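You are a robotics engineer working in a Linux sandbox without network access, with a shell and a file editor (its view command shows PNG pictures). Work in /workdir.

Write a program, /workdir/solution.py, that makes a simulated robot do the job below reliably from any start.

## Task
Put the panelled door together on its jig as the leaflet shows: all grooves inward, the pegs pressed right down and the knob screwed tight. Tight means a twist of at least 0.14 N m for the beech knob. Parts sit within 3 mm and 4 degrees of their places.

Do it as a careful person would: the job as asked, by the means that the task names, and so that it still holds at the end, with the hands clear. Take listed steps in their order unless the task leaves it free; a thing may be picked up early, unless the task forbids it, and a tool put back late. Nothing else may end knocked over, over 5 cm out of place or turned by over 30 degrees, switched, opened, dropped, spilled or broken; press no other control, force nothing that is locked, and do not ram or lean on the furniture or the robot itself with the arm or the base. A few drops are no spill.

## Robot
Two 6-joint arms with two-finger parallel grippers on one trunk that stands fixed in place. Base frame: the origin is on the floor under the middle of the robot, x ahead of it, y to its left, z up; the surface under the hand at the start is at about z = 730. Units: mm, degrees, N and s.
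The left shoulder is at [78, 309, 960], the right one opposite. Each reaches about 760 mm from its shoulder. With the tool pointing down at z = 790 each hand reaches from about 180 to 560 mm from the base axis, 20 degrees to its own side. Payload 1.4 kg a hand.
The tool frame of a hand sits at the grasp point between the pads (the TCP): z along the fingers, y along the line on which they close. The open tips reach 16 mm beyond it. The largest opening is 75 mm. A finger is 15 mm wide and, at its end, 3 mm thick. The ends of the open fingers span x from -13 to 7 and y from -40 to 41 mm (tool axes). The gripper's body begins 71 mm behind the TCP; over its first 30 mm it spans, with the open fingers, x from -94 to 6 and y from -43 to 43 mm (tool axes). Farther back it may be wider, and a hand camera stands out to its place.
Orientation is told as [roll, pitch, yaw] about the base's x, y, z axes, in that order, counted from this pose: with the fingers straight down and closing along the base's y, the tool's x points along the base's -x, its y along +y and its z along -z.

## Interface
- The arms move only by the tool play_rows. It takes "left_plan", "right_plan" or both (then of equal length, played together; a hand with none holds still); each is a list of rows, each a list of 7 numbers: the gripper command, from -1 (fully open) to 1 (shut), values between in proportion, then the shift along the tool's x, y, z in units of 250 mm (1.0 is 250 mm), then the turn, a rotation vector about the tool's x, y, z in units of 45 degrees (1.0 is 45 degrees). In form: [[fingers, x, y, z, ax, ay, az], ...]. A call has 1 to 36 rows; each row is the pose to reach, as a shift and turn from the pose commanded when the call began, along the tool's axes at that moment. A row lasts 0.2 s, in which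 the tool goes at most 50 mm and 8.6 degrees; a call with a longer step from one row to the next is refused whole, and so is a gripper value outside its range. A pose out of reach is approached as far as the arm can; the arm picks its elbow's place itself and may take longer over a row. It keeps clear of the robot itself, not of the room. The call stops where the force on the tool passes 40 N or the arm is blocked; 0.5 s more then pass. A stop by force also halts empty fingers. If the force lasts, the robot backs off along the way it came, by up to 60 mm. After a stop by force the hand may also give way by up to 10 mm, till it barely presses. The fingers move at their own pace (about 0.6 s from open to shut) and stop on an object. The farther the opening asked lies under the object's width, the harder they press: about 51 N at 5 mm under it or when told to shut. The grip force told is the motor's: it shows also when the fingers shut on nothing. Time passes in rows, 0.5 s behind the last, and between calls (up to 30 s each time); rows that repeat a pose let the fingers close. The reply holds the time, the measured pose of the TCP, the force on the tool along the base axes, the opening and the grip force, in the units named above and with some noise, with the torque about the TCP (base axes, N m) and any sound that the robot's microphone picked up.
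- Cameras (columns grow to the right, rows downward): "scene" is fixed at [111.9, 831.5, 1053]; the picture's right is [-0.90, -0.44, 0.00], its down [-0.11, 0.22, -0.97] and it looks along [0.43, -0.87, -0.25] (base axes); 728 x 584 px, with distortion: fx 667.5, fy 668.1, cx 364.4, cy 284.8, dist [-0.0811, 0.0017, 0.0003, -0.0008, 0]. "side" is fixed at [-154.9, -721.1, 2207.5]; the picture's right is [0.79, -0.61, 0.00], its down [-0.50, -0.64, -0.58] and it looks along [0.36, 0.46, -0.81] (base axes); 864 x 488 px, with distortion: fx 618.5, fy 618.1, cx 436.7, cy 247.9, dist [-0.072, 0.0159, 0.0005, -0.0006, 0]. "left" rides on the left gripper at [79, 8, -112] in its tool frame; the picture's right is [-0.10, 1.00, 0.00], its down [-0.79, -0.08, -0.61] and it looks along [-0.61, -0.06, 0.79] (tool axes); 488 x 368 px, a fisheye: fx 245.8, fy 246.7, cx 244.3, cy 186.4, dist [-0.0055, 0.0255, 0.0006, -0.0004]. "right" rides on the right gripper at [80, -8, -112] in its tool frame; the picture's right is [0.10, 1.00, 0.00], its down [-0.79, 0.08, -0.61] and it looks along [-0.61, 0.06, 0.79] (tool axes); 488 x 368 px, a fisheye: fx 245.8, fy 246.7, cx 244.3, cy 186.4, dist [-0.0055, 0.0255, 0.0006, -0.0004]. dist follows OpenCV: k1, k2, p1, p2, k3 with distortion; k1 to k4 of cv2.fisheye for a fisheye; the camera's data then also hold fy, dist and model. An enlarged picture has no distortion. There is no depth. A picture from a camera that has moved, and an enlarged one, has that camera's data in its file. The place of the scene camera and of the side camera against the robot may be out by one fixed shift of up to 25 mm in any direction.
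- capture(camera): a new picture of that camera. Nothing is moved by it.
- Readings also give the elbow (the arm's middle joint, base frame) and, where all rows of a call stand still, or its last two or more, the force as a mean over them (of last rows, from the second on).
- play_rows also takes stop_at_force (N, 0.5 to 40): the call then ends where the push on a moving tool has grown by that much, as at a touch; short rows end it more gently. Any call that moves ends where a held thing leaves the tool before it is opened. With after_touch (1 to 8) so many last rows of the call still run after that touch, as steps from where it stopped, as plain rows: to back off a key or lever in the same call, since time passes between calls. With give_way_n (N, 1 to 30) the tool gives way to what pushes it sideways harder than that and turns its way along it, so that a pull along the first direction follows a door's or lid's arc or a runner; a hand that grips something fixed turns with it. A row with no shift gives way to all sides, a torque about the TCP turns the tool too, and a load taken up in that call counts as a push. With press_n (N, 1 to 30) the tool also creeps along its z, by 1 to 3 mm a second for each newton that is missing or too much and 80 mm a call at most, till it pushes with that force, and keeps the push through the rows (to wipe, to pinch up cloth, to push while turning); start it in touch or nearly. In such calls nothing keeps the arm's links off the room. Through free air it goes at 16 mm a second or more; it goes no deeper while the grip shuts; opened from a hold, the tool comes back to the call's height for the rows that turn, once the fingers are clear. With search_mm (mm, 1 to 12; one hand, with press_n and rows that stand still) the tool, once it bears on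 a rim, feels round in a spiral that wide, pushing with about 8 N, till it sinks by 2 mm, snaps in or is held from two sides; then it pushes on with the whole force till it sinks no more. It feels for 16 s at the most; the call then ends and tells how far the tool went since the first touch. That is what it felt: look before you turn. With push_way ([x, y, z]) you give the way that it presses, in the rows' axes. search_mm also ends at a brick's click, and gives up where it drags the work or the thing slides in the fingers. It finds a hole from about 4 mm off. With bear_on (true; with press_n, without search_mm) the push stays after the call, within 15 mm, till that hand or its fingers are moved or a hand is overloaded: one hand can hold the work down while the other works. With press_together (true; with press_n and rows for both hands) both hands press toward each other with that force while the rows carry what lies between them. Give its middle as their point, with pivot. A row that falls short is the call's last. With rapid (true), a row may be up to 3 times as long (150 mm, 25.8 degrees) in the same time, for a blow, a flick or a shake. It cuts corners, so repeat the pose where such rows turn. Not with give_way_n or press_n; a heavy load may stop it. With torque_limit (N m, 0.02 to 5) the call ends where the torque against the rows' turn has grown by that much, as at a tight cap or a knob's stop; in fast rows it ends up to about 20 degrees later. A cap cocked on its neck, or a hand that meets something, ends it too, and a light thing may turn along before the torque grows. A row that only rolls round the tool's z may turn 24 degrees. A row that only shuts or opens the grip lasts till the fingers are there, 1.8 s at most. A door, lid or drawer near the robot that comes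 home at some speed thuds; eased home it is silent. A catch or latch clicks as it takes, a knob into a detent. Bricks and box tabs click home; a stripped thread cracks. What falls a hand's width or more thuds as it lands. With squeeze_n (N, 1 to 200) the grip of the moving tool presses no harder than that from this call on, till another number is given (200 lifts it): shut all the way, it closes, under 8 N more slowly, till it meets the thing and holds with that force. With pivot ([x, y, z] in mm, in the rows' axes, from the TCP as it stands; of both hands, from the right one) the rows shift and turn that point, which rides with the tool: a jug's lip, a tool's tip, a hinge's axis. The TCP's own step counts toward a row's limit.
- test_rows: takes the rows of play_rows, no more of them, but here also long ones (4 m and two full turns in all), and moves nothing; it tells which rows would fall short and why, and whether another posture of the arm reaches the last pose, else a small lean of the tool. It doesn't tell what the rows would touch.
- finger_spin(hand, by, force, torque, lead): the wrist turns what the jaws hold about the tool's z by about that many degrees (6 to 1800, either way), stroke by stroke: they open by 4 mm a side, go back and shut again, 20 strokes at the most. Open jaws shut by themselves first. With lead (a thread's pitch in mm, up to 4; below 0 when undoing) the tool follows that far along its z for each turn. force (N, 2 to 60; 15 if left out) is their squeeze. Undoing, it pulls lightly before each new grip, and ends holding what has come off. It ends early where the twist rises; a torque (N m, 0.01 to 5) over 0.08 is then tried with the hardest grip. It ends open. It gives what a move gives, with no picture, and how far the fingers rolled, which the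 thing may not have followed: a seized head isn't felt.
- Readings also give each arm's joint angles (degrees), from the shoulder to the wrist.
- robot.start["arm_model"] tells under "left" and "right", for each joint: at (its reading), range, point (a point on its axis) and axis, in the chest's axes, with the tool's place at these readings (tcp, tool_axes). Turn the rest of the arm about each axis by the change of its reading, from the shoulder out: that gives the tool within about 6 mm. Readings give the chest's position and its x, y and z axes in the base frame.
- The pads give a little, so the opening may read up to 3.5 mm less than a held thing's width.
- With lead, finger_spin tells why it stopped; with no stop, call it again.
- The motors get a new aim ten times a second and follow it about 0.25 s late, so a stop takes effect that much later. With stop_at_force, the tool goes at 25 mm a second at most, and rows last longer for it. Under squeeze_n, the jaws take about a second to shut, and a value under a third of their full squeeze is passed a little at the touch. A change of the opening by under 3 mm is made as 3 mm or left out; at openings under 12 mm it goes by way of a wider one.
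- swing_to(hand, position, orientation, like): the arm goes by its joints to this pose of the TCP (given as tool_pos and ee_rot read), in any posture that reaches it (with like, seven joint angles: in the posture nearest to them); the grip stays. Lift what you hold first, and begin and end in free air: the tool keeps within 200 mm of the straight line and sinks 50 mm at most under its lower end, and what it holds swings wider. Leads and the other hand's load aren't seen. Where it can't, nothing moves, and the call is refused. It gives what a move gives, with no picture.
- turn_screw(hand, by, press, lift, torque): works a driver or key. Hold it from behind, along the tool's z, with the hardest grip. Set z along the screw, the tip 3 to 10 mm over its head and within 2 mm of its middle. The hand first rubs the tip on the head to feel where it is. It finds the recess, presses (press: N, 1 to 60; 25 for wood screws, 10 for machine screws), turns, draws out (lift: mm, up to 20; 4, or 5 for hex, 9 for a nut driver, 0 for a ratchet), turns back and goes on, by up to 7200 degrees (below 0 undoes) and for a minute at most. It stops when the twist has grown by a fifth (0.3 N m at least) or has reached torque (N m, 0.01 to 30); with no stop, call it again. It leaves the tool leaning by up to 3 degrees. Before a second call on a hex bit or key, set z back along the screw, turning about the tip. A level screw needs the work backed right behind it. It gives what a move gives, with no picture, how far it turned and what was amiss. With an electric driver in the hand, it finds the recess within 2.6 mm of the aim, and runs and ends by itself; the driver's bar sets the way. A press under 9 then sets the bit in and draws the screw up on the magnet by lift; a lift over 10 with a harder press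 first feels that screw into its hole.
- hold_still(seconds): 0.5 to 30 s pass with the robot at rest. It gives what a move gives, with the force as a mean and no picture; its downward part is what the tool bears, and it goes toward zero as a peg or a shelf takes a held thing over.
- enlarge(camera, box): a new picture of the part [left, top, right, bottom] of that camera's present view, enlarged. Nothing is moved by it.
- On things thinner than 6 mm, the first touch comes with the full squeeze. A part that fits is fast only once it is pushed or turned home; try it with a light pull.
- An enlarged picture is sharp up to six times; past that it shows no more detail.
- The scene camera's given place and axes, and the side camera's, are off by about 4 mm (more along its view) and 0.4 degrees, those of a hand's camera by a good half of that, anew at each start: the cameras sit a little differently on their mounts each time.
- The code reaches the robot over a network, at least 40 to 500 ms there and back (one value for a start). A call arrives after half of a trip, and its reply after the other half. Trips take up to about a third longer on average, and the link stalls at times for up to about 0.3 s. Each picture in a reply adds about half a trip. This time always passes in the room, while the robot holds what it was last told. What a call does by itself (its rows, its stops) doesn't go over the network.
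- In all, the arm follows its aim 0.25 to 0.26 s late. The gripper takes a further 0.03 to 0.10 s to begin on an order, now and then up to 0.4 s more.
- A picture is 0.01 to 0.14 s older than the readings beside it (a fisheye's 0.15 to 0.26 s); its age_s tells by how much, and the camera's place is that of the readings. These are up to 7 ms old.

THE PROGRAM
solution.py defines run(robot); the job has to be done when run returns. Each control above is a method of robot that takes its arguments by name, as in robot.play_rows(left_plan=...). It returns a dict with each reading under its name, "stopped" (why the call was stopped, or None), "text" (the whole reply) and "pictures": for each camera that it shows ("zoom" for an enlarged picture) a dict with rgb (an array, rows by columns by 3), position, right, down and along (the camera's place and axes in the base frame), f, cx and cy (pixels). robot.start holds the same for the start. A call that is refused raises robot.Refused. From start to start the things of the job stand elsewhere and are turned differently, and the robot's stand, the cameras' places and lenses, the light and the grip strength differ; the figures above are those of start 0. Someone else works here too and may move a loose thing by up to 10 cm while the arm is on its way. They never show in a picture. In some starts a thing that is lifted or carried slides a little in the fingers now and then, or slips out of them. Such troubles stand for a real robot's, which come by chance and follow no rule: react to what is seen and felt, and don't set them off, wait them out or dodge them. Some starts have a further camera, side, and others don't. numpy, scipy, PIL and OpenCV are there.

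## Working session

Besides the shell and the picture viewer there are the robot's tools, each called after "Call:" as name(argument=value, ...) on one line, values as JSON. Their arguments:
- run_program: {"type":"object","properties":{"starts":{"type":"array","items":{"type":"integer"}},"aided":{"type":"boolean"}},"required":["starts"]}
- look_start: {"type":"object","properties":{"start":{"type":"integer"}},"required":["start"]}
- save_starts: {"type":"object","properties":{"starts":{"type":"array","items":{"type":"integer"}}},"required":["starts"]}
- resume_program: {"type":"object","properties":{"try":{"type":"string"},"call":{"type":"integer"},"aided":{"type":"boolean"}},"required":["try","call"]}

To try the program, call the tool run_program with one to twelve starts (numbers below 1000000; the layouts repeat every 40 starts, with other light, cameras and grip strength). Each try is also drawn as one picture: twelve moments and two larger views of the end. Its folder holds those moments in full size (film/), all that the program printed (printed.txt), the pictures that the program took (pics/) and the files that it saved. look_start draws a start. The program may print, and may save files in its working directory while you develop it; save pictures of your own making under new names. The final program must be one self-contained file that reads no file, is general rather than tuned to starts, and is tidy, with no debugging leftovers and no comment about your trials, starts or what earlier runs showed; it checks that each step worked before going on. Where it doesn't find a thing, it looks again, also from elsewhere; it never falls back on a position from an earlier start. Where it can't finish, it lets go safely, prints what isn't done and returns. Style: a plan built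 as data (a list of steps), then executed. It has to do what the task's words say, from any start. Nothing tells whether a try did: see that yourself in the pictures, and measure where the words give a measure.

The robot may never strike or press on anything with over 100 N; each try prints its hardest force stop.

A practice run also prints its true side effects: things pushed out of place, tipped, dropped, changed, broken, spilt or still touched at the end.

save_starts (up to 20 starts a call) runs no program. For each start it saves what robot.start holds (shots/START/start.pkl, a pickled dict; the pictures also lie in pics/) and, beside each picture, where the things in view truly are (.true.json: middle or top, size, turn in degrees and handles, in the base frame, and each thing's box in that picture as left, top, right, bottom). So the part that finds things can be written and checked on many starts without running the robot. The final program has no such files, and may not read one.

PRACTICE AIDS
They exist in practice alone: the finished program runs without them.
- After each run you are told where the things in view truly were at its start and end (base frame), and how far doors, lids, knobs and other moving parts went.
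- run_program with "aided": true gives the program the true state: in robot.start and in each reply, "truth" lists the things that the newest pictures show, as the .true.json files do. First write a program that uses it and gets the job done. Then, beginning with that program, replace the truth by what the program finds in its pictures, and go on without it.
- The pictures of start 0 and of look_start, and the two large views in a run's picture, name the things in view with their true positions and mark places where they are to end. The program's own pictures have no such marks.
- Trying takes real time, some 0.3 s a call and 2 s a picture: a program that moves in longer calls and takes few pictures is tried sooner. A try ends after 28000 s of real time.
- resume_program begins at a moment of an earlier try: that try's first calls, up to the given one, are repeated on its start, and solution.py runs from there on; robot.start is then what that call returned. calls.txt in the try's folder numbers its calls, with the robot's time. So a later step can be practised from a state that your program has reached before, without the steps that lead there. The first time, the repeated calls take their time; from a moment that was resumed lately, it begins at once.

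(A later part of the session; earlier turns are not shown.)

```bash
cd /workdir; cat dev/src/7_job.py | sed -n 1,340p
```

```text
# ------------------------------------------------------------------ the job

KIT = ["knob stile", "middle rail", "end rail", "end rail", "long muntin", "short muntin",
       "long panel", "long panel", "short panel", "short panel", "knob"]
SPIN_GRIP, LIGHT_GRIP = 15, 6
SEATED, TIGHT = 0.08, 0.24    # N m on the knob; tight is the 0.14 that is asked for, and a margin for the reading
# Ever stronger efforts to slide a part that sticks: how far the aim leads it, and by how many mm and degrees it is wagged.
WAGS = [(10, 0, 0), (12, 2, 0.5), (14, 3, 1.5), (16, 4, 2), (18, 5, 3), (22, 6, 3)]
# Where a peg or the knob is tapped down, around the seat as it was seen, till it drops in.
TAPS = 2 * [np.zeros((4, 3)), ring(1.2, 0, 6), ring(2.3, 0, 8)]
# Rounds of looks for lost parts: the spots' x and y, the camera's distance, and the hand's yaws by preference.
SEARCH = [((0,), (305, 100, -100, -305), 325, (90, -90, 0)), ((-100, 100), (330, 110, -110, -330), 290, (0, 45, -45))]
TRIES = 8


def tipped(T, lean, ahead=21.6):
    """A panel's pose T, tipped forward on its leading edge: so the hand that holds it leans away from the robot."""
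    edge = pose((T[0, 3] + ahead, 0, 0))
    return edge @ pose(turn=(0, lean, 0)) @ inv(edge) @ T


def offset(thing, spot=(0, 0)):
    """How far a part's middle, or its spot so far from that along the board's axes, is from where it belongs."""
    turn = wrap(yaw_of(thing.T) - yaw_of(thing.goal), 180) * RAD
    return thing.T[:2, 3] - thing.goal[:2, 3] + (-spot[1] * turn, spot[0] * turn)


def looks_for(thing):
    """Where to look for a lost thing, the likeliest spots first: spot, the camera's distance and the hand's yaws."""
    last = thing.T[:2, 3]
    looks = [(last, 260, (90, -90, 0)), (last, 260, (0, 45, -45))] if thing.trail else []
    for xs, ys, distance, yaws in SEARCH:
        looks += [(spot, distance, yaws) for spot in sorted(itertools.product(xs, ys), key=lambda spot: math.dist(spot, last))]
    return looks


def misplaced(thing):
    return np.linalg.norm(offset(thing)) > 3 or abs(wrap(yaw_of(thing.T) - yaw_of(thing.goal), thing.shape.period)) > 4


class Job:
    def __init__(self, robot):
        self.robot, self.world = robot, World()
        self.arms = [Arm(robot, self.world, name) for name in ("left", "right")]
        self.worker, (self.arms[1].other, self.arms[0].other) = self.arms[0], self.arms
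        hinge = self.world.add_thing("hinge stile", flat(69, 0, 90), 1)
        hinge.goal, hinge.fixed = hinge.T, True
        for kind in KIT:
            self.world.add_thing(kind, flat(0, 300), 0).lost = True

    def use(self, arm):
        """Give this arm the board for itself."""
        for other in self.arms:
            other.idle = other is not arm
            if other.idle:
                other.park()
        self.worker = arm
        return arm

    def inspect(self, point, distance, yaws=(0, 90, -90), pitch=5):
        """Look at a point with whichever hand sees it best. Tells whether one does."""
        _, T, arm = cheapest([(*arm.viewpoint(np.asarray(point, float), distance, yaws, pitch), arm) for arm in self.arms])
        if T is not None:
            self.use(arm).travel(T)
            arm.look()
        return T is not None

    def find_jig(self):
        """Guess the board's place from all the cameras; then let each hand's camera recognise the jig."""
        world = self.world
        views = {name: View(self.robot.capture(camera=name)["pictures"][name]) for name in self.robot.start["pictures"]}
        for arm in self.arms:
            views[arm.name].hide_gripper(arm.mount.T, arm.gap)
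        world.find_board(views.values())
        for arm in self.arms:
            for y in (100, 0, 200, None):
                if world.first_fit(arm, arm.shoot()):
                    break
                T = None if y is None else arm.viewpoint(np.array([30, y * arm.side, 0]), 370, (0, 45, -45))[1]
                if T is None:
                    raise Trouble("the jig was not found")
                self.use(arm).travel(T)
        for x, y in PEG_RACK:
            world.add_thing("peg", flat(x, y, 0, 2), 0.7)

    def search(self):
        """Look over the board till every part is found, beginning where a lost one was last."""
        for thing in filter(Thing.tumbled, self.world.things):
            self.search_turned(thing)
        lost = [thing for thing in self.world.things if thing.lost]
        views = []
        for spot, distance, yaws in looks_for(lost[0]) if lost else ():
            if lost and self.inspect((*spot, 10), distance, yaws):
                views += self.worker.views
                self.world.find_lost(views[-2:], len(views) > (1 if len(lost) < 3 else 4))
                lost = [thing for thing in self.world.things if thing.lost]
        if lost:
            raise Trouble("not found: " + ", ".join(thing.kind for thing in lost))

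    def search_turned(self, thing):
        """Search for a peg or the knob. The looks are slanted, so that a peg differs from a hole, and each find gets more of them."""
        for spot, distance, yaws in looks_for(thing):
            if thing.lost and self.inspect((*spot, 10), distance - 30, yaws, -12):
                first = self.worker.views
                for yaws in ((0, -45), (45, 90), (-90, -45)) if self.world.find_turned(thing, first) else ():
                    if thing.lost and self.inspect(thing.T[:3, 3], 200, yaws, -12):
                        self.world.find_turned(thing, first + self.worker.views)
        if thing.lost:
            raise Trouble(f"the {thing.kind} was not found")

    # -- taking and laying down

    def pick(self, grasp):
        """Take a thing with this grasp and lift it clear. Tells whether it is in the hand."""
        arm, thing, world = self.use(grasp.arm), grasp.thing, self.world
        _, planned, gap = grasp.pick_cost(thing.T, arm.obstacles(thing))
        turn, back = inv(thing.T) @ planned, grasp.rise * planned[:3, 2]
        arm.set_gap(gap)
        arm.travel(moved(grasp.tool(planned), *back))
        fit = arm.look()[thing]
        if thing.shape.period == 360 and not thing.lost:
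            world.check_ends(thing, arm.views)
        if fit.poor and not thing.lost:
            thing.lost, thing.trail = True, [thing.T]
            thing.misses.append((arm, grasp.tilt))
        if thing.lost or np.abs(thing.T @ turn - planned)[:2].dot((40, 40, 0, 1)).max() > 8:
            return False
        tool = grasp.tool(thing.T @ turn)
        arm.settle(tool, 1.2, lead=arm.line(arm.pose(), moved(tool, *(0.1 * back)), 6))
        arm.set_gap(0, squeeze_n=grasp.squeeze)
        if not -4.5 < arm.gap - grasp.width < 2:
            arm.set_gap(gap)
            arm.slide(moved(tool, *back))
            world.disturb(thing, 5)
            thing.misses.append((arm, grasp.tilt))
            return False
        world.attach(thing, arm, turn)
        off, across = inv(grasp.hold @ thing.T), grasp.hold[:3, 1]    # the pads centre the thing and square it
        off = pose(off[:3, 3] - across * (off[:3, 3] @ across), across * (turn_of(off) @ across))
        thing.T, arm.load, arm.grasp = inv(off @ grasp.hold), thing, grasp
        world.blur(thing.index, (0.4, 0.4, 0.3, 0.6, 0.6, 0.5))
        arm.slide(moved(tool, *back))
        return True

    def push(self, thing, point, way):
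        """Push a lying thing with shut fingers along the line through point, by way or a little less. Tells whether a hand can."""
        _, arm, touch = plan_push(self.arms, thing, point, way)
        if arm is None:
            return False
        world, was, length, along = self.world, thing.T, np.linalg.norm(way), unit(way)
        aim_is = "home" if along[0] > 0.9 or not thing.fixed else "aside"
        behind, touch = moved(touch, *(-6 * along)), moved(touch, *(arm.lag[aim_is] * along))
        self.use(arm).set_gap(0, squeeze_n=200)
        arm.travel(moved(behind, z=22))
        arm.look()
        if thing.lost or np.linalg.norm(thing.T[:2, 3] - was[:2, 3]) > 3:
            return True
        arm.settle(behind, tries=1, lead=arm.line(arm.pose(), moved(behind, z=3), 6))
        tip, gone, aim = (2.5, 0, 10), 0.0, length - 1.5
        for _ in range(6):
            T = moved(touch, *(aim * along))
            arm.play(arm.trembling(arm.line(arm.pose(), T, 2.5) + [arm.aim(T)] * 3, 1.0))
            gone = max(gone, (apply(arm.pose(), tip) - apply(touch, tip))[:2] @ along)
            if gone > length - 0.6:
                break
            aim += min(0.8 * (length - gone), 3)
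        T, spot = moved(was, *(gone * along)), apply(inv(was), (*point, 0))
        if thing.fixed:
            self.stir(0.3 if aim_is == "home" else 0.4 + length / 6)
            world.found_at(thing, T, 1.5 if aim_is == "home" else 1.5 + length / 4)
        else:
            world.found_at(thing, resting(thing.shape, T, world.solids(thing)), 5)
        back = moved(arm.pose(), *(-6 * along))
        arm.follow(arm.line(arm.pose(), back, 2) + arm.line(back, moved(back, *(-3 * along), 26), 6))
        arm.look()
        if thing.fixed:
            behind = (apply(T, spot) - apply(thing.T, spot))[:2] @ along
            arm.lag[aim_is] = np.clip(arm.lag[aim_is] + 0.7 * behind, 0 if aim_is == "home" else -3, 3)
        return True

    def check_load(self, grasp, *details):
        """Look how the thing sits in the fingers. If it doesn't fit well as it was, search wider, and from a slip in each way."""
        arm, load, world = grasp.arm, grasp.thing, self.world
        arm.views = arm.shoot(details)
        before, held = world.save(), load.T
        results = [(0, before)]
        slips = [(1.5, size * grasp.slip[:, way]) for way in (0, 4, 5, 2) for size in (3.5, -3.5)]
        for spread, slip in [(spread, np.zeros(6)) for spread in (1, 4, 8)] + slips:
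            load.shift(slip)
            world.blur(load.index, grasp.slip * spread)
            fit, D = world.take_in(arm, arm.views)[load], inv(held) @ load.T
            if spread == 1 and (fit.share > 0.85 and fit.worst > 0.5 or fit.count < 25):
                return
            if fit.share > 0.45 and (spread == 1 or fit.hits > 18):
                far = np.linalg.norm(np.linalg.solve(grasp.slip, np.r_[D[:3, 3], turn_of(D)]))
                results.append((spread / 100 + far / 100 - max(fit.share, 0.6) - fit.worst / 10, world.save()))
            world.restore(before)
            if fit.share > 0.9 and fit.worst > 0.7:
                break
        world.restore(cheapest(results)[1])

    def check_swivel(self, grasp):
        """A peg that doesn't show where it should has swivelled between the pads: try it at all angles."""
        peg, held, trials = grasp.thing, grasp.thing.T, []
        if self.world.agreement(grasp.arm.views, peg).share < 0.6:
            for angle, slid in itertools.product(range(-40, 41, 4), (-2, 0, 2)):
                peg.T = pose(PAD, (0, angle, 0)) @ pose(-PAD) @ moved(held, z=slid)
                trials.append((abs(angle) / 10 - self.world.agreement(grasp.arm.views, peg).score, peg.T))
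            peg.T = cheapest(trials + [(-10, held)])[1]
            grasp.hold = inv(peg.T)

    def bring(self, grasp, T):
        """Carry the load over T, clear of the parts around it, and lower it till it is almost down. Tells whether it got there."""
        arm, load, high, low = grasp.arm, grasp.thing, moved(T, z=15), moved(T, z=2)
        arm.travel(arm.holding(high))
        for _ in range(3):
            self.check_load(grasp)
            if np.linalg.norm((load.pose() - high)[:2, 3]) > 2:
                arm.settle(arm.holding(high), tries=1)
            arm.settle(arm.holding(low), tries=1)
            self.check_load(grasp)
            if np.linalg.norm((load.pose() - low)[:3, 3]) < 4.5:
                return True
            arm.slide(moved(arm.pose(), z=13))
        return False

    def release(self, grasp, room=20.0):
        """Let go of the load, which lies on something, draw the hand up and look at it."""
        arm, thing = grasp.arm, grasp.thing
        arm.play([arm.q - SETTLING_BIAS] * 2)
        T = thing.pose()
        arm.set_gap(min(75, grasp.width + room), squeeze_n=200)
        arm.load = None
        self.world.found_at(thing, flat(*T[:2, 3], yaw_of(T)) if T[2, 3] < 7 else resting(thing.shape, T, self.world.solids()))
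        arm.slide(moved(arm.pose(), z=grasp.rise), 4)
        return arm.look()[thing]

    def put_down(self, grasp, T):
        arm = grasp.arm
        T = (grasp.strain([T], arm.obstacles(), grasp.gap)[1] or [T])[0]
        self.bring(grasp, T)
        arm.play(arm.shaken(arm.aim(arm.holding(T), (0, 0, -2))))
        self.release(grasp)

    def take(self, thing, stations):
        """Get the thing into a hand that can bring it through the stations. Gives the grasp, and the stations turned to suit."""
        kind = thing.kind
        for _ in range(8):
            if thing.hand is not None:
                grasp = thing.hand.grasp
                cost, turned = grasp.work_cost(stations, grasp.arm.obstacles())
                if cost < math.inf:
                    return grasp, turned
                self.lay_aside(grasp)
            if thing.lost:
                self.search()
            if thing.kind != kind:
                raise Trouble(f"the {kind} does not lie as it did")
            cost, grasp, via = plan_grasp(self.arms, thing, stations)
            if cost == math.inf:
                way = plan_shove(self.arms, thing) if ease_of_taking(self.arms, thing, thing.T) > 15 else None
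                if way is None or not self.push(thing, thing.T[:2, 3], way):
                    raise Trouble(f"no hand can take the {thing.kind} to its place")
            elif self.pick(grasp):
                self.check_load(grasp)
                if via is not None:
                    self.put_down(grasp, via)
        raise Trouble(f"the {thing.kind} could not be taken")

    def spare_places(self, thing):
        """Free places outside the work area, the nearest first."""
        here = thing.pose()
        places = [T for T in free_places(self.arms[0], thing, self.arms[0].obstacles(thing)) if not in_the_way(thing, T)]
        return sorted(places, key=lambda T: np.linalg.norm(T[:2, 3] - here[:2, 3]) + abs(wrap(yaw_of(T) - yaw_of(here), 180)))

    def lay_aside(self, grasp):
        """Lay the load down at a free place, or else on what is under it."""
        thing, things = grasp.thing, grasp.arm.obstacles()
        places = (T for limit in (6, 20) for T in self.spare_places(thing) if grasp.strain([T], things, grasp.gap)[0] < limit)
        self.put_down(grasp, next(places, resting(thing.shape, thing.pose(), self.world.solids())))

    def clear_way(self):
        """Find what is lost, and take loose parts out of the work area."""
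        self.search()
        for thing in self.world.things:
            if thing.kind in KIT and thing.goal is None and in_the_way(thing, thing.pose()):
                self.lay_aside(self.take(thing, self.spare_places(thing)[:1])[0])

    # -- sliding parts together

    def stir(self, mm):
        """The parts of the door may have shifted."""
        for thing in self.world.things:
            if thing.goal is not None and thing.hand is None:
                self.world.disturb(thing, mm)

    def feed(self, grasp, start, end, beyond):
        """Slide the load along the board from start to end, wagging it where it sticks. Tells whether it got there.

        The grip is light, so the load stays flat however the soft wrist gives. The aim may lie so far beyond the end.
        """
        arm, load, hold = grasp.arm, grasp.thing, inv(grasp.thing.T)
        arm.play(arm.shaken(arm.aim(start @ hold, (0, 0, -2.5))))
        if not grasp.round:
            arm.set_gap(0, squeeze_n=LIGHT_GRIP)
        level = moved(end, start[0, 3] - end[0, 3])
        stalls, trim, origin = 0, 0.0, (level @ hold)[0, 3]

        def aim(x, lead, y=0.0, yaw=0.0):
            T = moved(level, x + 0.5 * lead, y + trim) @ flat(0, 0, yaw)
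            return arm.aim(tipped(T, np.clip(tilt_of(start) - x - lead, 0, tilt_of(start))) @ hold, (0.1 * lead, 0, -2))

        while stalls < len(WAGS):
            (lead, sway, turn), was, x = WAGS[stalls], load.pose()[0, 3], arm.pose()[0, 3] - origin
            lead = min(lead + 12 * (x > 15 and not stalls), end[0, 3] + beyond + 2 * stalls - was)
            phases = np.arange(16 if stalls else 6 + lead // 3) * math.pi / 4
            rows = [aim(x, lead * min(1, (k + 1) / (3 + lead / 4)), sway * math.sin(a), -turn * math.cos(a)) for k, a in enumerate(phases)]
            arm.play(arm.trembling(rows + [aim(x, lead)]))
            self.stir(0.4)
            self.check_load(grasp)
            if load.pose()[2, 3] > 5 + tilt_of(start) / 4:
                break
            if load.pose()[0, 3] > end[0, 3] - (1.0 if beyond > 5 else 4.0):
                return True
            stalls = 0 if load.pose()[0, 3] > was + 3 else stalls + 1
            trim = np.clip(trim + 0.6 * (start[1, 3] - load.pose()[1, 3]), -3, 3)
        return False

    def withdraw(self, grasp, start):
        """Slide the load back out of the door and let it lie there."""
        arm = grasp.arm
        for pull in (0.5, 1.5, 3):
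            T = arm.holding(moved(start, -3))
            arm.play(arm.trembling([arm.aim(U, (-pull, 0, -1.5)) for U in blend(arm.pose(), T, 4 + rows_between(arm.pose(), T, 3, 2))]))
            self.stir(1.5)
            self.check_load(grasp)
            if grasp.thing.pose()[0, 3] < start[0, 3] + 1:
                break
        self.release(grasp, 12)
```

```bash
cd /workdir; cat dev/src/7_job.py | sed -n 341,664p
```

```text
    def nudge(self, thing, short, aside, spot=(0, 0)):
        """Push a part of the door at a spot, if there it is so far short of home or so far aside. Tells whether it did."""
        x, y = offset(thing, spot)
        point = thing.goal[:2, 3] + spot + (x, y)
        return (x < -short and self.push(thing, point, np.array([-x, 0.0]))
                or abs(y) > aside and self.push(thing, point, np.array([0.0, -y])))

    def line_up_rails(self, tolerance):
        """Push the rails home and their free tenons into line, where other parts have moved them."""
        rails = [thing for thing in self.world.things if "rail" in thing.kind and thing.fixed]
        for _ in range(7):
            rails.sort(key=lambda rail: -abs(offset(rail, TENON_SPOT)[1]))
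            if not any(self.nudge(rail, 3, tolerance, TENON_SPOT) for rail in rails):
                break
        return rails

    def choose(self, kind, goal, stations):
        """The part that is meant for this goal: of those not yet used, the easiest to bring there."""
        alike = [t for t in self.world.things if t.kind.endswith(kind)]
        free = [t for t in alike if t.goal is not None and np.abs(t.goal - goal)[:2, 3].max() < 20] or [t for t in alike if t.goal is None]
        thing = min(free, key=lambda t: plan_grasp(self.arms, t, stations)[0]) if len(free) > 1 else free[0]
        thing.goal = goal
        return thing

    def way_in(self, thing, entry, let_go, rails):
        """Where a part is set down and where it is let go: in line with the rails that it meets, and clear of their ends."""
        x, y = thing.goal[:2, 3]
        met = np.array([offset(rail, TENON_SPOT) for rail in rails if abs(rail.goal[1, 3] - y) < thing.shape.length / 2 + 25] or [(0, 0)])
        aside = np.clip((met[:, 1].min() + met[:, 1].max()) / 2, -3, 3)
        start, end = moved(thing.goal, entry - x + min(0, met[:, 0].min() + 1), aside), moved(thing.goal, let_go - x, aside)
        if "panel" in thing.kind:
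            grasps, things = Grasp.options(self.arms, thing), self.arms[0].obstacles(thing)
            picks = [min(grasp.pick_cost(thing.T, things)[0], 12) for grasp in grasps]
            start = cheapest([(lean / 2 + min(pick + g.work_cost([T, end], things)[0] for pick, g in zip(picks, grasps)), T)
                              for lean in (0, 4, 8, 12) for T in [tipped(start, lean)]])[1]
        return [start, end]

    def slide_in(self, kind, goal, entry, let_go, tolerance=2.5):
        """Slide a part in along x from entry, once the rails are in line within the tolerance.

        It is let go at let_go, and pushed on with the fingertips if that is short of the goal.
        """
        goal = flat(*goal)
        thing = self.choose(kind, goal, [moved(goal, x - goal[0, 3]) for x in (entry, let_go)])
        if not thing.fixed:
            if thing.hand is not None:
                self.lay_aside(thing.hand.grasp)
            self.clear_way()
            rails = [] if "rail" in kind else self.line_up_rails(tolerance)
            grasp, (start, end) = self.take(thing, self.way_in(thing, entry, let_go, rails))
            if not self.bring(grasp, start):
                raise Trouble(f"the {kind} does not come down at its place")
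            held_home = let_go == goal[0, 3]
            try:
                if not self.feed(grasp, start, end, 8 if held_home else 1):
                    raise Trouble(f"the {kind} sticks")
            except Trouble:
                if thing.hand is None:
                    thing.fixed = not thing.lost and thing.T[0, 3] > entry + 12
                else:
                    self.withdraw(grasp, start)
                raise
            self.release(grasp, 20 if held_home else 9)
            thing.fixed = True
        for _ in range(4):
            self.nudge(thing, 1.3, math.inf)
        if offset(thing)[0] < -3:
            raise Trouble(f"the {kind} does not go home")

    # -- pegs and knob

    def part(self, kind):
        return next(thing for thing in self.world.things if thing.kind.endswith(kind))

    def stand_up(self, thing):
        """Find a peg or the knob if it is lost, and stand a peg on its foot if it has fallen over."""
        for _ in range(4):
            if thing.lost:
                self.search()
            if not thing.shape.fallen:
                return
            if thing.hand is not None:
                self.lay_aside(thing.hand.grasp)
            grasp, (T,) = self.take(thing, [plan_righting(self.arms, thing)])
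            arm = grasp.arm
            arm.travel(arm.holding(moved(T, z=8)))
            arm.settle(arm.holding(moved(T, z=4)), tries=1)
            arm.slide(arm.holding(moved(T, z=-1)), 1)
            arm.load = None
            arm.set_gap(grasp.gap, squeeze_n=200)
            self.world.let_fall(thing, thing.pose())
            arm.slide(moved(arm.pose(), z=35), 4)
        raise Trouble(f"the {thing.kind} does not stay on its foot")

    def set_in(self, thing, stile, spot, mouth, depth):
        """Take a peg or the knob and tap it down on its seat, a spot on a stile, till it drops in by about that depth.

        A touch beside the seat tells its height in the fingers, and each landing corrects the next aim.
        Gives the grasp, and the tool's pose as a function of the load's height.
        """
        def seat(z, yaw=0.0):
            return flat(*apply(stile.T, (*spot, 0))[:2], yaw, z)

        trim, top = np.zeros(3), stile.shape.holes[0][2]

        def tool(z):
            return arm.holding(seat(z, yaw_of(over)))

        def tap(aside, high, low):
            arm.tap(*(moved(tool(z), *(aside + trim)) for z in (high, low)))
            miss = seat(0)[:2, 3] + aside[:2] - thing.pose()[:2, 3]
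            trim[:2] = (trim[:2] + 0.6 * miss).clip(-4, 4)
            return thing.pose()[2, 3]

        self.stand_up(thing)
        for k, pattern in enumerate(TAPS):
            grasp, (over, _) = self.take(thing, [seat(mouth + 14), seat(mouth - depth)])
            arm, level = grasp.arm, mouth
            beside = np.array([0, -np.sign(spot[0]) * (12 + 0.6 * grasp.width), 0])
            arm.travel(moved(tool(mouth + 14), *beside))
            self.stir(0.5)
            self.check_load(grasp)
            tap(beside, top + 12, top - 8)
            self.world.blur(thing.index, (0.3, 0, 1.5, 0, 0, 0))
            self.world.rests_at(thing, top - 0.5)
            self.check_load(grasp, seat(top)[:3, 3] + beside / 2)
            if k and thing.kind == "peg":
                self.check_swivel(grasp)
            arm.slide(moved(arm.pose(), z=mouth + 10 - top))
            for aside in pattern if arm.clearance(tool(mouth - depth), grasp.width, arm.obstacles()) > 0 else ():
                height = tap(aside, mouth + 12, mouth - depth)
                if height < min(level - 1.8, mouth - 2.8):
                    return grasp, tool
                level = height
        raise Trouble(f"the {thing.kind} does not find its seat")

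    def press_peg(self, stile, hole):
        stile = self.part(stile)
        spot = stile.shape.holes[hole][:2]
        seat = flat(*apply(stile.T, (*spot, 0))[:2])
        peg = self.choose("peg", seat, [moved(seat, z=z) for z in (34, 14)])
        if not peg.fixed:
            self.sink_peg(peg, stile, spot)
        for _ in range(3):
            if "snap" not in self.world.heard:
                self.press_top(peg)
        if "snap" not in self.world.heard or peg.T[2, 3] > PEG_HOME + 6:
            raise Trouble("the peg is not right down")

    def sink_peg(self, peg, stile, spot):
        """Work a peg down through the stile and the tenon, and press it as hard as the grip holds."""
        grasp, tool = self.set_in(peg, stile, spot, 20, 7)
        arm = grasp.arm
        closing = stile.kind == "knob stile"    # a push toward the fence keeps that stile's joints closed
        self.world.heard = ""
        for push, radius in ((4, 0), (10, 3), (16, 6), (24, 6)):
            heights = np.linspace(peg.pose()[2, 3] - 2, PEG_HOME - 1 - push / 4, 12)
            path = ring(radius, 0, 12, closing * push) * np.minimum(np.arange(1, 13) / 3, 1)[:, None]
            arm.follow([arm.aim(moved(tool(z), *p)) for z, p in zip(heights, path)])
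            if not PEG_HOME + 6 < peg.pose()[2, 3] < 16:
                break
        if peg.pose()[2, 3] > PEG_HOME + 6:
            raise Trouble("the peg does not go down")
        arm.press(tool(peg.pose()[2, 3]), (5, 9, 13), closing)
        arm.set_gap(grasp.gap, squeeze_n=200)
        arm.load = None
        self.world.put(peg, flat(*apply(stile.T, (*spot, 0))[:2], 0, PEG_HOME), (0.2, 0.2, 3, 0, 0, 0))
        peg.fixed = True
        arm.slide(moved(arm.pose(), z=grasp.rise + 3), 4)
        self.stir(0.7)
        fit = arm.look(apply(peg.T, (0, 0, 30)))[peg]
        if fit.count > 10 and fit.share < 0.15 and "snap" not in self.world.heard:
            peg.fixed, peg.lost, peg.trail = False, True, [peg.T]
            raise Trouble("the peg is not in its hole")

    def press_top(self, peg):
        """Press on the top of a peg with shut fingertips."""
        _, arm, T = plan_press(self.arms, peg)
        self.use(arm).set_gap(0, squeeze_n=200)
        was, trim = peg.T, np.zeros(3)
        if np.linalg.norm(arm.pose()[:3, 3] - T[:3, 3]) > 35 or np.linalg.norm(turn_of(inv(arm.pose()) @ T)) > 12:
            arm.travel(moved(T, z=16))
            arm.look(apply(peg.T, (0, 0, 30)))
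            T = moved(T, *(peg.T - was)[:2, 3])
        for _ in range(5):
            arm.tap(moved(T, *trim[:2], 10), moved(T, *trim[:2], -6))
            miss = T[:3, 3] - arm.pose()[:3, 3]
            if np.linalg.norm(miss[:2]) < 1.5 and miss[2] < 4:
                break
            trim += 0.6 * miss
        arm.press(arm.pose(), PRESSES)
        arm.slide(moved(T, z=14), 4)
        arm.look(apply(peg.T, (0, 0, 30)))

    def set_knob(self):
        stile, knob = self.part("knob stile"), self.part("knob")
        grasp, tool = self.set_in(knob, stile, (STUD, 0), 32, 9)
        arm = grasp.arm
        arm.play(arm.shaken(arm.aim(tool(25), (0, 0, -3))))
        if knob.pose()[2, 3] > 28:
            raise Trouble("the knob does not go on its stud")
        arm.play(arm.shaken(arm.aim(tool(26)), 4, 1.2))
        arm.set_gap(grasp.gap)
        arm.load, knob.fixed = None, True
        self.world.put(knob, flat(*apply(stile.T, (STUD, 0, 0))[:2], 0, 24), (0.2, 0.2, 0, 0, 0, 0))
        arm.slide(moved(arm.pose(), z=grasp.rise), 4)

    def on_knob(self, grasp, yaw):
        """The tool's pose around the knob on its stud."""
        return grasp.tool(flat(*apply(self.part("knob stile").T, (STUD, 0, 0))[:2], yaw, grasp.thing.T[2, 3]))

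    def grip_knob(self, grasp, yaw, force, tolerance):
        """Look, come round the knob with open fingers, and shut them."""
        arm = grasp.arm
        self.stir(0.7)
        arm.look()
        T = self.on_knob(grasp, yaw)
        if np.abs(arm.pose() - T)[:3, 3].max() > tolerance:
            arm.settle(T, tolerance, lead=arm.line(arm.pose(), moved(T, z=1), 6))
        arm.set_gap(0, squeeze_n=force)
        if abs(arm.gap - grasp.width + 1) > 3:
            raise Trouble("the knob is not on its stud")

    def turn_knob(self, grasp, yaws, lean=0, **options):
        """Turn the gripped knob through these yaws, leaning it so many N toward the fence and keeping its stile square."""
        x, y = np.clip(-0.6 * offset(self.part("knob stile")), -1.5, 1.5)
        grasp.arm.follow([grasp.arm.aim(self.on_knob(grasp, yaw), (x + lean, y, -1.5)) for yaw in yaws], **options)

    def screw_knob(self):
        """Spin the knob down in strokes with a light grip till it seats; then tighten it by small steps with a firmer one."""
        knob = self.part("knob")
        _, grasp, first, sweep, firm_from = plan_spin(self.arms, knob)
        arm, squeeze, yaw = self.use(grasp.arm), SPIN_GRIP, first
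        arm.set_gap(grasp.gap)
        arm.travel(moved(self.on_knob(grasp, first), z=grasp.rise))
        for _ in range(4500 // sweep):
            firm = squeeze > SPIN_GRIP
            yaws = np.linspace(firm_from, firm_from - FIRM_STROKE, 13) if firm else np.linspace(first, first - sweep, 2 + sweep // 8)
            if yaw != yaws[0]:
                arm.follow([arm.aim(self.on_knob(grasp, y)) for y in np.linspace(yaw, yaws[0], 2 + int(abs(yaw - yaws[0])) // 8)[1:]])
            self.grip_knob(grasp, yaws[0], squeeze, 2 if firm else 3.5)
            with contextlib.suppress(Stopped):
                if firm:
                    for y in itertools.takewhile(lambda _: arm.twist() < TIGHT, yaws[1:]):
                        self.turn_knob(grasp, [y], 2)
                else:
                    self.turn_knob(grasp, yaws[1:], torque_limit=SEATED)
            stopped, twist = arm.reply["stopped"], arm.twist()
            yaw = yaws[-1] + wrap(yaw_of(arm.pose() @ inv(grasp.hold)) - yaws[-1])
            if firm:
                arm.play([arm.q - SETTLING_BIAS])
            arm.set_gap(grasp.gap)
            if firm and twist >= TIGHT:
                print(f"The knob is tight: the wrist reads {twist:.2f} N m.")
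                arm.slide(moved(arm.pose(), z=grasp.rise), 4)
                return
            knob.T = moved(knob.T, z=-min((yaws[0] - yaw) / 360, knob.T[2, 3] - 20))
            squeeze = min(max(squeeze + 7, 30), 51) if stopped or twist > SEATED else SPIN_GRIP
        raise Trouble("the knob does not get tight")

    def square_door(self):
        """The twist may have racked the frame within the play of its pegs: push it shut and square."""
        stile = self.part("knob stile")
        for _ in range(6):
            self.stir(1.5)
            for x in (100, -100):
                self.inspect(apply(stile.goal, (x, 0, 15)), 220)
            end = min(((0, y) for y in (-110, 110)), key=lambda spot: offset(stile, spot)[0])
            if not (self.nudge(stile, 1.3, math.inf, end) or self.nudge(stile, math.inf, 1.2)):
                break
        if misplaced(stile):
            raise Trouble("the door is not square")

    # -- beginning, mishaps and end

    def survey(self):
        """Look afresh at both ends of the door. Gives its parts."""
        parts = [thing for thing in self.world.things if thing.fixed and thing.goal is not None and not thing.shape.round]
        shut = offset(self.part("knob stile"))[0] if self.part("knob stile").fixed else -math.inf
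        for thing in parts:
            self.world.found_at(thing, moved(thing.goal, max(offset(thing)[0], shut)))
        for y in (90, -90):
            self.inspect((-12, y, 15), 240)
        return parts

    def check_door(self):
        astray = [thing.kind for thing in self.survey() if misplaced(thing)]
        if astray:
            raise Trouble("not at their places: " + ", ".join(astray))

    def attempt(self, name, step, arguments):
        """Do a step, beginning it again where it goes wrong."""
        for tried in range(TRIES):
            try:
                if tried:
                    self.free_hands()
                if tried and not any(arm.load for arm in self.arms) and self.part("middle rail").fixed:
                    self.survey()
                return step(self, **arguments)
            except (Trouble, self.robot.Refused) as trouble:
                if tried == TRIES - 1:
                    raise
                print(f"{name}: {trouble}. Trying again.")

    def free_hands(self):
        """Open and raise each hand that is down among the parts without a load."""
        for arm in self.arms:
            if arm.load is None and arm.pose()[2, 3] < 60:
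                arm.resume()
                if arm.gap > 3:
                    arm.set_gap(arm.gap + 10)
                arm.slide(moved(arm.pose(), z=70 - arm.pose()[2, 3]), 4)

    def finish(self):
        """Lay down what is still held, and take the hands away."""
        for arm in self.arms:
            try:
                if arm.load is not None:
                    self.lay_aside(arm.grasp)
                self.free_hands()
                arm.park()
            except (Trouble, self.robot.Refused) as trouble:
                print(f"The {arm.name} hand is not clear: {trouble}.")
```

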